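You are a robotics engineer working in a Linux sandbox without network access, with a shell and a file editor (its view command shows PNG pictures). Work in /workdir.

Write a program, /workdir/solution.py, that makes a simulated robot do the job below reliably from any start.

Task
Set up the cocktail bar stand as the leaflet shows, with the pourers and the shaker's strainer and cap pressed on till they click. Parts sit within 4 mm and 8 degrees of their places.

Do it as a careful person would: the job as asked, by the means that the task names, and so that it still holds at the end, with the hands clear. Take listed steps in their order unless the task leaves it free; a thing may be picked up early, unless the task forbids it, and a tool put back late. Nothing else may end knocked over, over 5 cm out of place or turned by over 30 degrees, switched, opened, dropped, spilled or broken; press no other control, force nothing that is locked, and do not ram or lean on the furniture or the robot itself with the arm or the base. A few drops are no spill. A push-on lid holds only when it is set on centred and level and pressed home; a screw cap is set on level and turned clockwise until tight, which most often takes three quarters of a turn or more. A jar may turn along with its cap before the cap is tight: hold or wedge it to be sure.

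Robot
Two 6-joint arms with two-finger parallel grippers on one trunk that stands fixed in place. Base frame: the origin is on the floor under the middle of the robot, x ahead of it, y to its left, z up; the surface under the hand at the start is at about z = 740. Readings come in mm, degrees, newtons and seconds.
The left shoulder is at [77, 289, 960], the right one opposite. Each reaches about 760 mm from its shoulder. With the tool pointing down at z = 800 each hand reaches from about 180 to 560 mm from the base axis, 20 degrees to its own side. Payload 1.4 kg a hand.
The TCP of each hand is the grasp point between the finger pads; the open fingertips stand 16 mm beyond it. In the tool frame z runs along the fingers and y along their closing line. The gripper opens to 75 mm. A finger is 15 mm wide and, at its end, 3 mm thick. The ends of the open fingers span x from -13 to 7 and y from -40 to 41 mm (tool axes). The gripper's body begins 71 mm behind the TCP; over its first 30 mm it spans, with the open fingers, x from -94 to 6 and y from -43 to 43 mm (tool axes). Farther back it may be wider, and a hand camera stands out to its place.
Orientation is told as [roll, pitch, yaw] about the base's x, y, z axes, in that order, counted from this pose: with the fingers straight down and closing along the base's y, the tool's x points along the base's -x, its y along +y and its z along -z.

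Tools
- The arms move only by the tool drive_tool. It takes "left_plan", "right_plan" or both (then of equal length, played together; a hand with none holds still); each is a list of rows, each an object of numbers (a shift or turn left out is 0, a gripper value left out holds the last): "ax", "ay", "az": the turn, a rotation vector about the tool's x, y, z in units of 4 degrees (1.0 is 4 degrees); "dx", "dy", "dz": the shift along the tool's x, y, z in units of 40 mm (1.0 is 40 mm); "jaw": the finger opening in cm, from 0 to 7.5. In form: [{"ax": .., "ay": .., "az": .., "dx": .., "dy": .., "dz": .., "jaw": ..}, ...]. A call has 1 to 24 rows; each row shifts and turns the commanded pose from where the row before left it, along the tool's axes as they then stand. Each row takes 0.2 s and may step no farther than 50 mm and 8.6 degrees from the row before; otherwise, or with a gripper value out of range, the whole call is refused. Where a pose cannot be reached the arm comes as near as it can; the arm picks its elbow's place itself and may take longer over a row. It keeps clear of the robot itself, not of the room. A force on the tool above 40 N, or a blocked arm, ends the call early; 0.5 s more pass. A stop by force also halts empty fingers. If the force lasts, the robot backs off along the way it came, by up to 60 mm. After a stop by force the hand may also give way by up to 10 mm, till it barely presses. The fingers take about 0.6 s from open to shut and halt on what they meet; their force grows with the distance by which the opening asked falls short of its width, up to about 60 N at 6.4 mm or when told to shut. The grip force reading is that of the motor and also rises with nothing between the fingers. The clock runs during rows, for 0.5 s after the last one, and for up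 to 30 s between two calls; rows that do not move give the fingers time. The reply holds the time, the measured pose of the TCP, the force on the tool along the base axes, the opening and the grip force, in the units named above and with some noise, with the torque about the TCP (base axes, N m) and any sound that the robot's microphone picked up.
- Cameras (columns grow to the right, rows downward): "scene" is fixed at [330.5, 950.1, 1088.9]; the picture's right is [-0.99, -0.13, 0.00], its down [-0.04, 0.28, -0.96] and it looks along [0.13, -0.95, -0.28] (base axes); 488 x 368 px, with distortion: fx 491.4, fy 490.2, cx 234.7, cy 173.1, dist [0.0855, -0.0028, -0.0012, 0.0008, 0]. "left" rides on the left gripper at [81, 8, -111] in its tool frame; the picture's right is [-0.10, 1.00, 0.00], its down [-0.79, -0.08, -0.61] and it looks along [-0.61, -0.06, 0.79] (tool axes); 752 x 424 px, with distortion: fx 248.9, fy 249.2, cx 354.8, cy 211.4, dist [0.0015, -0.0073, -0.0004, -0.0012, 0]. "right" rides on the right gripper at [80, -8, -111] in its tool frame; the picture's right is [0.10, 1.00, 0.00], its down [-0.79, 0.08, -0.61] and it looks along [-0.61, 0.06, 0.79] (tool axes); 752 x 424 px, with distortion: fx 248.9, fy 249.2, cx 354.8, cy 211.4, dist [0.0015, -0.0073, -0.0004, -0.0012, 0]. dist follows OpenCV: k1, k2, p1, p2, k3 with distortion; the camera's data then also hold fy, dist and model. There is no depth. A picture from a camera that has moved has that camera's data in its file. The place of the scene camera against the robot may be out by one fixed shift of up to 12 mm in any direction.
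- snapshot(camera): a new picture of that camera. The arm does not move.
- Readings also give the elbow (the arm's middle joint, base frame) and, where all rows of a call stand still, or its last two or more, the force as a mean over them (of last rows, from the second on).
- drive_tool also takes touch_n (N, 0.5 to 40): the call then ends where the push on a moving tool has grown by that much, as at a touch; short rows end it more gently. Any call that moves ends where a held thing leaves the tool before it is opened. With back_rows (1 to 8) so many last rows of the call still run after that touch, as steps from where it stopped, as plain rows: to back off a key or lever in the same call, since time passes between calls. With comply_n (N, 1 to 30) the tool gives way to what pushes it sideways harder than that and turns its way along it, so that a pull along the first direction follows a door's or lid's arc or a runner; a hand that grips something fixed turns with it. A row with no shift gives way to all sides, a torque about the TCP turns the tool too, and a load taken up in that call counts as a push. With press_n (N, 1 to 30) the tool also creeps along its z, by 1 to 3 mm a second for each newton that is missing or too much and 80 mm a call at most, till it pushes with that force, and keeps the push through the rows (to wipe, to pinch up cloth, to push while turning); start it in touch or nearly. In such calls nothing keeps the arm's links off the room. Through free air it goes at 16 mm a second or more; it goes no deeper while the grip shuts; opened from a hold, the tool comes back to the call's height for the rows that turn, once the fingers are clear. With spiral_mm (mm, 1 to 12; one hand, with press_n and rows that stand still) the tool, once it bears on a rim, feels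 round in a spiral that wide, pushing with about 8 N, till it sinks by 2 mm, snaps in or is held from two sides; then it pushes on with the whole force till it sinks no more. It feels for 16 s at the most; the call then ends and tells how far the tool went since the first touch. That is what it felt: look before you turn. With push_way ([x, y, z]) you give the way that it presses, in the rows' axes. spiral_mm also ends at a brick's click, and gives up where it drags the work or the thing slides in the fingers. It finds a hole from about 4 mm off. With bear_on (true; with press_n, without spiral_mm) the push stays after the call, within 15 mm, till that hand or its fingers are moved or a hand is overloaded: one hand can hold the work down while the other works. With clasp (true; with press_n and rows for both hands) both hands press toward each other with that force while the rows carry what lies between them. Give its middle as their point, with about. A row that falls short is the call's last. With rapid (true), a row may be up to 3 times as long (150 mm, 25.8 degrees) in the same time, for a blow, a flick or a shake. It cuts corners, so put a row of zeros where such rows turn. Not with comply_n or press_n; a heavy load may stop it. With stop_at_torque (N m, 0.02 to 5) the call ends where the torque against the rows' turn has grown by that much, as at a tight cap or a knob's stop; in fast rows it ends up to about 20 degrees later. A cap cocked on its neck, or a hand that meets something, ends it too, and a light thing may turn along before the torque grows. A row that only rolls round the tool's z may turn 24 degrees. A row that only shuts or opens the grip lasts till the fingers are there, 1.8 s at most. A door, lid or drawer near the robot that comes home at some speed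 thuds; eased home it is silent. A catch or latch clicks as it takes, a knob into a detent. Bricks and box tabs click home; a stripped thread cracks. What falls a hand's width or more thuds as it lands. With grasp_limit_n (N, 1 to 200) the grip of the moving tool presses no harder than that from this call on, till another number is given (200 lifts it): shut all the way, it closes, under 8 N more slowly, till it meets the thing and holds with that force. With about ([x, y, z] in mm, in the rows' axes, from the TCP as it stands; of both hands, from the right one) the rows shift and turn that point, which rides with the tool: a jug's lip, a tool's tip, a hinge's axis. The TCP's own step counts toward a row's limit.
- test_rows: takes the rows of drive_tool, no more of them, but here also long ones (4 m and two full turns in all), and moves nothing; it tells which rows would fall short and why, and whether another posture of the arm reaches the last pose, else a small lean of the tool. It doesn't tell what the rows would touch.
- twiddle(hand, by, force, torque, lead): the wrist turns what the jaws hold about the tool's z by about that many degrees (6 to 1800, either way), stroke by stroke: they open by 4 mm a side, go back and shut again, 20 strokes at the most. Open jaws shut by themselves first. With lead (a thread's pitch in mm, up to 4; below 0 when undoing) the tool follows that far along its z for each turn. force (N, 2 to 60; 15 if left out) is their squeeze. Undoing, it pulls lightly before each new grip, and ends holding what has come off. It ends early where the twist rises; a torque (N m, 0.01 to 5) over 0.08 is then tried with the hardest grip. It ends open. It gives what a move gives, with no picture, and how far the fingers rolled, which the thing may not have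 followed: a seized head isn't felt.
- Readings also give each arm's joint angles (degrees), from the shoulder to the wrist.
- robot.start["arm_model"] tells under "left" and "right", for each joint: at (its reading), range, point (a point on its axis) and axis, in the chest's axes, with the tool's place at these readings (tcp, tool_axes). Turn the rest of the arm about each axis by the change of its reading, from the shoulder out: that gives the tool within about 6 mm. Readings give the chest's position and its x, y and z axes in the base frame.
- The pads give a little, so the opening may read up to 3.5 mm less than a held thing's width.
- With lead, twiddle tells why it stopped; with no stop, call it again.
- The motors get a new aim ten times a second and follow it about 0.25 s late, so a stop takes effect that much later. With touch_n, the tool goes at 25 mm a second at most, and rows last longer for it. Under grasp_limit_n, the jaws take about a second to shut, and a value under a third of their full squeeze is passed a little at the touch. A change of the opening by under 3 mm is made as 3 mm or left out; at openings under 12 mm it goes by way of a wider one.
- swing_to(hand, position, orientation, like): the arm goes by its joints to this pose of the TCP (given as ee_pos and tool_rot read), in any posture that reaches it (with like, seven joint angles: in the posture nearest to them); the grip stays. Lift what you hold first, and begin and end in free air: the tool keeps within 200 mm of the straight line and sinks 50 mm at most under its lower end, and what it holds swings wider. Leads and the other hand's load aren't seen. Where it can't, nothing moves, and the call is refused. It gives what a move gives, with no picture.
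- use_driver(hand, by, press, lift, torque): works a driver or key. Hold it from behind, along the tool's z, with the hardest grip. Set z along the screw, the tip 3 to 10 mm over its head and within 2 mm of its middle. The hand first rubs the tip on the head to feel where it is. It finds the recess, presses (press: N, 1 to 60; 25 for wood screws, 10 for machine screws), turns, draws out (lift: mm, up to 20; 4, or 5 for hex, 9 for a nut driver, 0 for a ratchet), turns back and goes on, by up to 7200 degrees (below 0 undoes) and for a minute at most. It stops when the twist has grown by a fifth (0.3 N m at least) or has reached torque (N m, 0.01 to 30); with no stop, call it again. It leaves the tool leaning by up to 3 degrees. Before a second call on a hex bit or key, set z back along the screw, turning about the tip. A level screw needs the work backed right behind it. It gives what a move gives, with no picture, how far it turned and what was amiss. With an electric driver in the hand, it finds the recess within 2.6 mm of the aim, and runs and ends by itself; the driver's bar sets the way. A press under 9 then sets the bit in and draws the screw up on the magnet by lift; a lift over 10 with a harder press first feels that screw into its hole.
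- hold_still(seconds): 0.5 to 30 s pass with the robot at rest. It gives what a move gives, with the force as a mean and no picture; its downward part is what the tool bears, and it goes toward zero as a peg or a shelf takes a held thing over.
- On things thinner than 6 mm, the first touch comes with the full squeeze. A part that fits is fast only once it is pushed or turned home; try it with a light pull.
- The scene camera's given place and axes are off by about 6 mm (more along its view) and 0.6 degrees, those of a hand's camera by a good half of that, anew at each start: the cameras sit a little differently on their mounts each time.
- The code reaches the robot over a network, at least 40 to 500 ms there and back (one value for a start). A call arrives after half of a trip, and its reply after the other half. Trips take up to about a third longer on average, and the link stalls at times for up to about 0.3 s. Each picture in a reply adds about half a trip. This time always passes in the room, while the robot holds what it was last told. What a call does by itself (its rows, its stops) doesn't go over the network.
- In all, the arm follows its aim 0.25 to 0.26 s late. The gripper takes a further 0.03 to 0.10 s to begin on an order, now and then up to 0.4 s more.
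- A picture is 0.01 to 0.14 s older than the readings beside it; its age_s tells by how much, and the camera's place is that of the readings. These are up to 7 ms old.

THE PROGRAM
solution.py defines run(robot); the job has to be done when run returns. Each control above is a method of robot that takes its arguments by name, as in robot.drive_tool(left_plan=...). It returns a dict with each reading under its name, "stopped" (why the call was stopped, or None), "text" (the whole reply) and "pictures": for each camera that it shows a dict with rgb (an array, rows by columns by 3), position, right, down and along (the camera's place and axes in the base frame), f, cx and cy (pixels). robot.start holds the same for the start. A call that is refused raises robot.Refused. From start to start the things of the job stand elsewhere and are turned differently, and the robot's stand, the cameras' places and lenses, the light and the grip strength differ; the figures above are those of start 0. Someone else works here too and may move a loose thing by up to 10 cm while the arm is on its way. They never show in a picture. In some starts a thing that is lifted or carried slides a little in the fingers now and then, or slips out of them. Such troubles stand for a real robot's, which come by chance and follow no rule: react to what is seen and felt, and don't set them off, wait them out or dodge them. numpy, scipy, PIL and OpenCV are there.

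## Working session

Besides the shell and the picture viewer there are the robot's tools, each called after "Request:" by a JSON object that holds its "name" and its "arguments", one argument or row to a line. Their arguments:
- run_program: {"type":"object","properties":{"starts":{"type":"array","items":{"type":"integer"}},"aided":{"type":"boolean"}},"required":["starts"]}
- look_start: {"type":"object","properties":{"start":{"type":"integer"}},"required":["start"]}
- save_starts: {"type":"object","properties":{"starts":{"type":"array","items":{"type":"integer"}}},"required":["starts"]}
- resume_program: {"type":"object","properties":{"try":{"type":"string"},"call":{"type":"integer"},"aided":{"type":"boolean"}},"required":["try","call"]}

Start 0 reads:
clock: 0.0
left_ee_pos: [315.5, 114.2, 963.5]
left_tool_rot: [0.5, -0.3, -0.3]
left_contact_force: [-0.1, -0.1, 1.1]
left_wrist_torque: [0.02, -0.01, 0.04]
left_width: 75.0
left_gripper_force: 0.1
left_joint angles: [32.1, 17.7, 0.0, 87.8, 74.5, 90.6, 31.8]
left_elbow: [145.0, 247.0, 1211.1]
right_ee_pos: [252.4, -478.4, 961.6]
right_tool_rot: [0.2, 0.6, -0.8]
right_contact_force: [-0.2, 0.6, 0.6]
right_wrist_torque: [0.03, 0.02, -0.02]
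right_width: 75.0
right_gripper_force: 0.1
right_joint angles: [-37.0, 6.0, 0.0, 102.5, 72.0, 90.2, -36.3]
right_elbow: [97.9, -329.1, 1223.0]
chest position: [0.1, -0.1, 960.0]
chest axes: [[1.0, 0.0, 0.0], [0.0, 1.0, 0.0], [0.0, 0.0, 1.0]]
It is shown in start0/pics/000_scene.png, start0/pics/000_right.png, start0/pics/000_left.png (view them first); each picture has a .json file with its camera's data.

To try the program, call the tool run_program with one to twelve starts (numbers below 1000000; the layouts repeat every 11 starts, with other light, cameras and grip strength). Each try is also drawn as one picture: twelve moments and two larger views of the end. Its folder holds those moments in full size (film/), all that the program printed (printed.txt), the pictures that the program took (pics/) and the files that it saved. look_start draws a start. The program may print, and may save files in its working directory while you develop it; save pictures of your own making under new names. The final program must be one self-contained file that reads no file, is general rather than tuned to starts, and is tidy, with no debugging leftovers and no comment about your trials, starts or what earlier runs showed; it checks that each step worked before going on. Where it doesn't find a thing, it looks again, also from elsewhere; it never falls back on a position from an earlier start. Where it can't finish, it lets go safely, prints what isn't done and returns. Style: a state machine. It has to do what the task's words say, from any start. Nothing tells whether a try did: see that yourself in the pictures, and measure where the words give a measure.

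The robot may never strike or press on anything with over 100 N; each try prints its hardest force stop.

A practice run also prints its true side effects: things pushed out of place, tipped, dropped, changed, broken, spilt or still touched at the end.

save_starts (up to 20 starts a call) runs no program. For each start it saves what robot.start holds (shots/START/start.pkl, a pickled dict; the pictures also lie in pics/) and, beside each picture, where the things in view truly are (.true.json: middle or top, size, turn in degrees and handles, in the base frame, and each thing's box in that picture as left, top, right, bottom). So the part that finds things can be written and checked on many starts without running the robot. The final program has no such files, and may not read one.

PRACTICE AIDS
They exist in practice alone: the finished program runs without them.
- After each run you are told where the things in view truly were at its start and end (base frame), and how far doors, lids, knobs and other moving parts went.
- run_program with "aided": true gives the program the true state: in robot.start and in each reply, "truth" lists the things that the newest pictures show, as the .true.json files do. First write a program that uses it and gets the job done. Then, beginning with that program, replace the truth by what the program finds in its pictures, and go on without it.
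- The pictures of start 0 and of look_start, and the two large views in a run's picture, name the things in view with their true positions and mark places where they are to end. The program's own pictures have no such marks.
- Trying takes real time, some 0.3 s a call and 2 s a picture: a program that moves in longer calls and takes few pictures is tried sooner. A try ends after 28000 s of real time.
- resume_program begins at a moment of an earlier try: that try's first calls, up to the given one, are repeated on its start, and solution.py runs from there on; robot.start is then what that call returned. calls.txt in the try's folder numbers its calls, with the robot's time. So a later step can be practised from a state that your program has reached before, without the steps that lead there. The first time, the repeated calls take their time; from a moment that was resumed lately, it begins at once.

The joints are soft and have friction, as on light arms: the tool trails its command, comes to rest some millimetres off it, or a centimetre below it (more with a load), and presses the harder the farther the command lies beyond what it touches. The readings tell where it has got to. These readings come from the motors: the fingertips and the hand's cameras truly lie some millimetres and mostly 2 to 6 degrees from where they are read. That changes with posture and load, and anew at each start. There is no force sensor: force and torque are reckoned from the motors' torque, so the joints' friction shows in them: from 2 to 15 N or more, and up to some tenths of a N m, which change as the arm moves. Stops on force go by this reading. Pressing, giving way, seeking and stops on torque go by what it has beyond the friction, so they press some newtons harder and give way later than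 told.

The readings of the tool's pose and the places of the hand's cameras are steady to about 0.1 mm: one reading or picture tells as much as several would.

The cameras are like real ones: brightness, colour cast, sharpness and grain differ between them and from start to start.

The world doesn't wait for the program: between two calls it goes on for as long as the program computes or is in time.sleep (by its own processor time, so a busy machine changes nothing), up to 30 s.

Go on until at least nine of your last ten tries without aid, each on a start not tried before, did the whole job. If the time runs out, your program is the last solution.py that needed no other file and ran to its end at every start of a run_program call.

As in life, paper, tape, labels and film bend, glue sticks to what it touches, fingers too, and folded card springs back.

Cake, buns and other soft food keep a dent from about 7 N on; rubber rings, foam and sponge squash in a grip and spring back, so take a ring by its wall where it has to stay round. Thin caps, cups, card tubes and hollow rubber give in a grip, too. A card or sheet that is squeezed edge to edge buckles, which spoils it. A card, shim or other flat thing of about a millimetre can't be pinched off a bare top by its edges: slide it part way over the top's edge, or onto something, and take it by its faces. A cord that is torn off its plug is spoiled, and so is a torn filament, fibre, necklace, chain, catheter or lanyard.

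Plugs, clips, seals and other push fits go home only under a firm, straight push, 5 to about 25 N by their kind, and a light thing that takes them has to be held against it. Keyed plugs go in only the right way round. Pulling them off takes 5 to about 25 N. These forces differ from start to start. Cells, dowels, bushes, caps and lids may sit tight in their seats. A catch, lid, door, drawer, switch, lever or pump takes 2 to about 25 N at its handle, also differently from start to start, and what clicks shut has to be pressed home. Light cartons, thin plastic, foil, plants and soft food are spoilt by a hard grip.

```bash
cd /workdir; ls -laR . | head -50; cat start0/pics/*.json; nproc; free -g; python3 -V; pip list 2>/dev/null | head -50
```

```text
.:
total 16
drwxr-xr-x  4 agent agent 4096 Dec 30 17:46 .
drwxr-xr-x 22 root  root  4096 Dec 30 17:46 ..
drwxr-xr-x  2 agent agent 4096 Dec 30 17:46 pics
drwxr-xr-x  3 agent agent 4096 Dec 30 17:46 start0

./pics:
total 8
drwxr-xr-x 2 agent agent 4096 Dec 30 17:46 .
drwxr-xr-x 4 agent agent 4096 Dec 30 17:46 ..

./start0:
total 12
drwxr-xr-x 3 agent agent 4096 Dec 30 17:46 .
drwxr-xr-x 4 agent agent 4096 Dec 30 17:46 ..
drwxr-xr-x 2 agent agent 4096 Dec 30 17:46 pics

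./start0/pics:
total 1100
drwxr-xr-x 2 agent agent   4096 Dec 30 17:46 .
drwxr-xr-x 3 agent agent   4096 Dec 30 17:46 ..
-rw-r--r-- 1 agent agent    276 Jan  1  1970 000_left.json
-rw-r--r-- 1 agent agent 422446 Jan  1  1970 000_left.png
-rw-r--r-- 1 agent agent    274 Jan  1  1970 000_right.json
-rw-r--r-- 1 agent agent 414395 Jan  1  1970 000_right.png
-rw-r--r-- 1 agent agent    276 Jan  1  1970 000_scene.json
-rw-r--r-- 1 agent agent 260380 Jan  1  1970 000_scene.png
{"position": [235.0, 121.8, 1073.8], "right": [0.1036, 0.9945, 0.0092], "down": [0.7831, -0.0873, 0.6158], "along": [0.6133, -0.0565, -0.7878], "f": 248.9, "cx": 354.8, "cy": 211.4, "fy": 249.2, "dist": [0.0015, -0.0073, -0.0004, -0.0012, 0], "model": "radial", "age_s": 0.03}{"position": [172.5, -485.2, 1072.4], "right": [-0.084, 0.9964, 0.0046], "down": [0.7944, 0.0641, 0.604], "along": [0.6016, 0.0544, -0.797], "f": 248.9, "cx": 354.8, "cy": 211.4, "fy": 249.2, "dist": [0.0015, -0.0073, -0.0004, -0.0012, 0], "model": "radial", "age_s": 0.029}{"position": [330.5, 950.1, 1088.9], "right": [-0.9911, -0.1334, 0.0], "down": [-0.0372, 0.2764, -0.9603], "along": [0.1281, -0.9517, -0.2789], "f": 491.4, "cx": 234.7, "cy": 173.1, "fy": 490.2, "dist": [0.0855, -0.0028, -0.0012, 0.0008, 0], "model": "radial", "age_s": 0.115}2
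               total        used        free      shared  buff/cache   available
Mem:               3           0           3           0           0           3
Swap:              0           0           0
Python 3.13.15
```

View /workdir/start0/pics/000_scene.png

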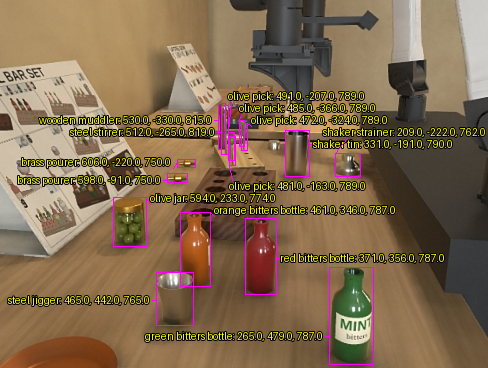

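View /workdir/start0/pics/000_right.png

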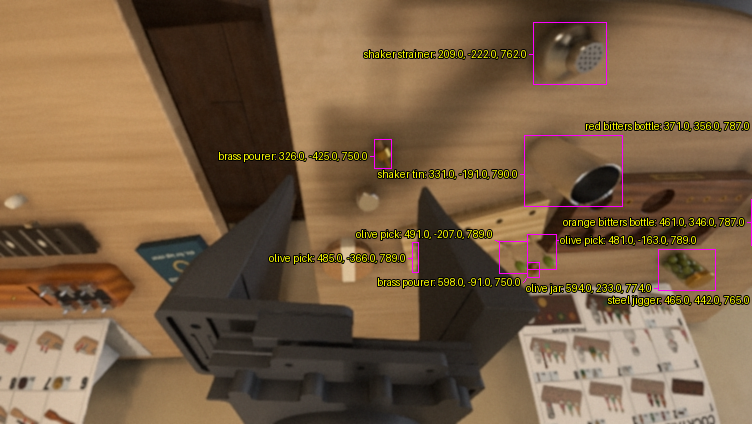

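View /workdir/start0/pics/000_left.png

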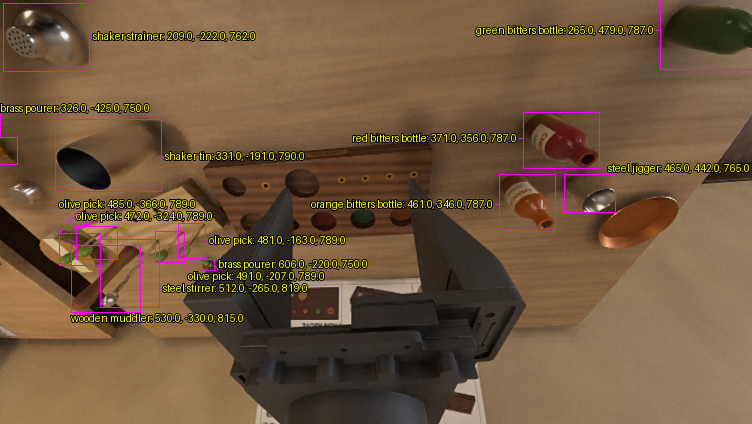

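Request:
{"name": "save_starts", "arguments": {
  "starts": [0,1,2,3,4,5,6,7,8,9,10]
}}

```text
shots/0: start.pkl, pics/000_scene.true.json, pics/000_right.true.json, pics/000_left.true.json
shots/1: start.pkl, pics/000_scene.true.json, pics/000_right.true.json, pics/000_left.true.json
shots/2: start.pkl, pics/000_scene.true.json, pics/000_right.true.json, pics/000_left.true.json
shots/3: start.pkl, pics/000_scene.true.json, pics/000_right.true.json, pics/000_left.true.json
shots/4: start.pkl, pics/000_scene.true.json, pics/000_right.true.json, pics/000_left.true.json
shots/5: start.pkl, pics/000_scene.true.json, pics/000_right.true.json, pics/000_left.true.json
shots/6: start.pkl, pics/000_scene.true.json, pics/000_right.true.json, pics/000_left.true.json
shots/7: start.pkl, pics/000_scene.true.json, pics/000_right.true.json, pics/000_left.true.json
shots/8: start.pkl, pics/000_scene.true.json, pics/000_right.true.json, pics/000_left.true.json
shots/9: start.pkl, pics/000_scene.true.json, pics/000_right.true.json, pics/000_left.true.json
shots/10: start.pkl, pics/000_scene.true.json, pics/000_right.true.json, pics/000_left.true.json
```

Request:
{"name": "look_start", "arguments": {
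  "start": 1
}}

```text
clock: 0.0
left_ee_pos: [269.7, 42.2, 965.0]
left_tool_rot: [0.0, -0.4, -0.6]
left_contact_force: [-0.3, 0.8, -0.2]
left_wrist_torque: [0.0, -0.01, 0.02]
left_width: 75.0
left_gripper_force: 0.1
left_joint angles: [45.7, 19.6, 0.0, 84.8, 75.3, 90.3, 45.1]
left_elbow: [136.0, 222.0, 1208.8]
right_ee_pos: [221.0, -508.2, 985.8]
right_tool_rot: [-0.1, 0.0, -0.5]
right_contact_force: [-0.5, -0.2, -0.4]
right_wrist_torque: [0.03, 0.0, 0.0]
right_width: 75.0
right_gripper_force: 0.1
right_joint angles: [-45.5, 4.4, 0.0, 98.7, 76.9, 90.1, -45.0]
right_elbow: [87.9, -329.2, 1223.0]
chest position: [-0.1, -0.0, 959.9]
chest axes: [[1.0, 0.0, 0.0], [0.0, 1.0, 0.0], [0.0, 0.0, 1.0]]
pictures: runs/002_start1/pics/000_scene.png, runs/002_start1/pics/000_right.png, runs/002_start1/pics/000_left.png
```

View /workdir/runs/002_start1/pics/000_scene.png

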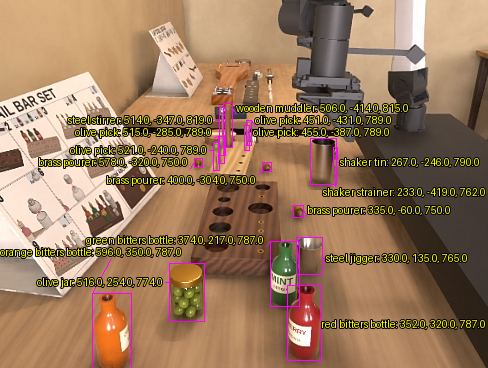

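View /workdir/runs/002_start1/pics/000_left.png

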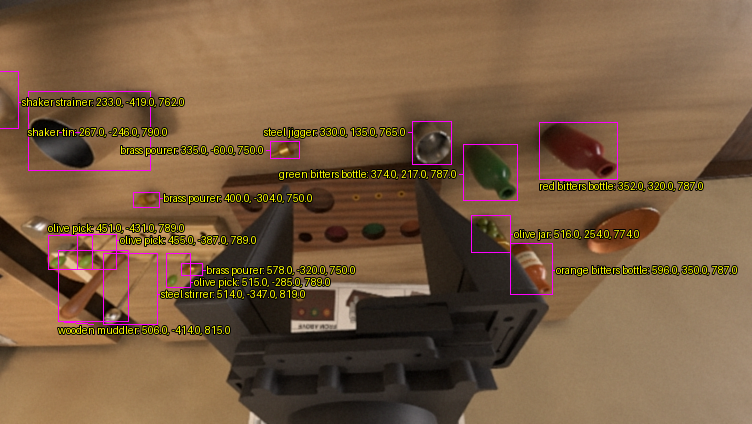

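```bash
cd /workdir; mkdir -p dev v; cat > dev/mont.py <<'E'
import pickle,cv2,numpy as np
S=[pickle.load(open(f'shots/{i}/start.pkl','rb')) for i in range(11)]
ims=[s['pictures']['scene']['rgb'] for s in S]+[np.zeros((368,488,3),np.uint8)]
m=np.vstack([np.hstack(ims[i*4:i*4+4]) for i in range(3)])
cv2.imwrite('v/scenes.png',m[...,::-1])
ims=[s['pictures']['left']['rgb'][::-1,::-1] for s in S]+[np.zeros((424,752,3),np.uint8)]
m=np.vstack([np.hstack(ims[i*3:i*3+3]) for i in range(4)])
cv2.imwrite('v/lefts.png',m[...,::-1])
ims=[s['pictures']['right']['rgb'][::-1,::-1] for s in S]+[np.zeros((424,752,3),np.uint8)]
m=np.vstack([np.hstack(ims[i*3:i*3+3]) for i in range(4)])
cv2.imwrite('v/rights.png',m[...,::-1])
for i,s in enumerate(S):
    print(i,s['left_ee_pos'],s['right_ee_pos'],s['chest position'],s['pictures']['scene']['position'],s['pictures']['scene']['along'],s['pictures']['scene']['f'],s['pictures']['left']['f'],s['pictures']['left']['rgb'].shape, s['pictures']['scene']['rgb'].shape)
E
python3 dev/mont.py
```

```text
0 [315.5, 114.2, 963.5] [252.4, -478.4, 961.6] [0.1, -0.1, 960.0] [ 330.5  950.1 1088.9] [ 0.1281 -0.9517 -0.2789] 491.4 248.9 (424, 752, 3) (368, 488, 3)
1 [269.7, 42.2, 965.0] [221.0, -508.2, 985.8] [-0.1, -0.0, 959.9] [ 410.8  811.3 1198.9] [ 0.0622 -0.9173 -0.3933] 462.9 248.9 (424, 752, 3) (368, 488, 3)
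2 [271.3, 8.6, 965.7] [209.3, -516.9, 962.1] [-0.1, 0.0, 960.1] [  60.3  727.4 1119. ] [ 0.3841 -0.8792 -0.282 ] 427.2 248.9 (424, 752, 3) (368, 488, 3)
3 [266.0, 51.4, 965.9] [204.4, -519.6, 1006.1] [0.1, -0.1, 960.1] [-100.4 1103.  1135.4] [ 0.4056 -0.892  -0.1995] 512.7 248.9 (424, 752, 3) (368, 488, 3)
4 [334.0, 288.6, 963.0] [291.8, -414.5, 959.0] [-0.1, 0.0, 960.1] [ -738.7 -1131.5  1391.2] [ 0.6252  0.7173 -0.3078] 512.7 248.9 (424, 752, 3) (368, 488, 3)
5 [295.3, 154.0, 1023.3] [270.9, -446.8, 961.0] [0.1, -0.0, 960.1] [ 162.   871.7 1274.8] [ 0.3084 -0.8201 -0.482 ] 418.3 248.9 (424, 752, 3) (368, 488, 3)
6 [289.0, 165.8, 984.8] [264.3, -456.6, 961.5] [-0.0, 0.1, 960.1] [ -30.5  911.  1196.1] [ 0.5459 -0.7536 -0.3663] 512.7 248.9 (424, 752, 3) (368, 488, 3)
7 [299.6, 395.7, 988.3] [283.4, -274.3, 1006.8] [-0.1, -0.0, 959.9] [  45.4 -814.1 1244.3] [ 0.4512  0.7456 -0.4903] 488.3 248.9 (424, 752, 3) (368, 488, 3)
8 [301.2, 146.7, 964.6] [257.6, -474.4, 1010.9] [0.0, 0.1, 960.0] [ 224.5 1018.3 1126.3] [ 0.1913 -0.931  -0.3109] 424.2 248.9 (424, 752, 3) (368, 488, 3)
9 [305.5, 133.6, 994.2] [277.0, -446.3, 989.5] [0.1, -0.1, 960.0] [ 288.3  947.8 1263.7] [ 0.1163 -0.8908 -0.4393] 381.6 248.9 (424, 752, 3) (368, 488, 3)
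10 [285.9, 171.2, 994.4] [276.2, -441.4, 960.6] [-0.0, 0.0, 960.2] [  -7.  1210.7 1212.6] [ 0.3865 -0.882  -0.2696] 512.7 248.9 (424, 752, 3) (368, 488, 3)
```

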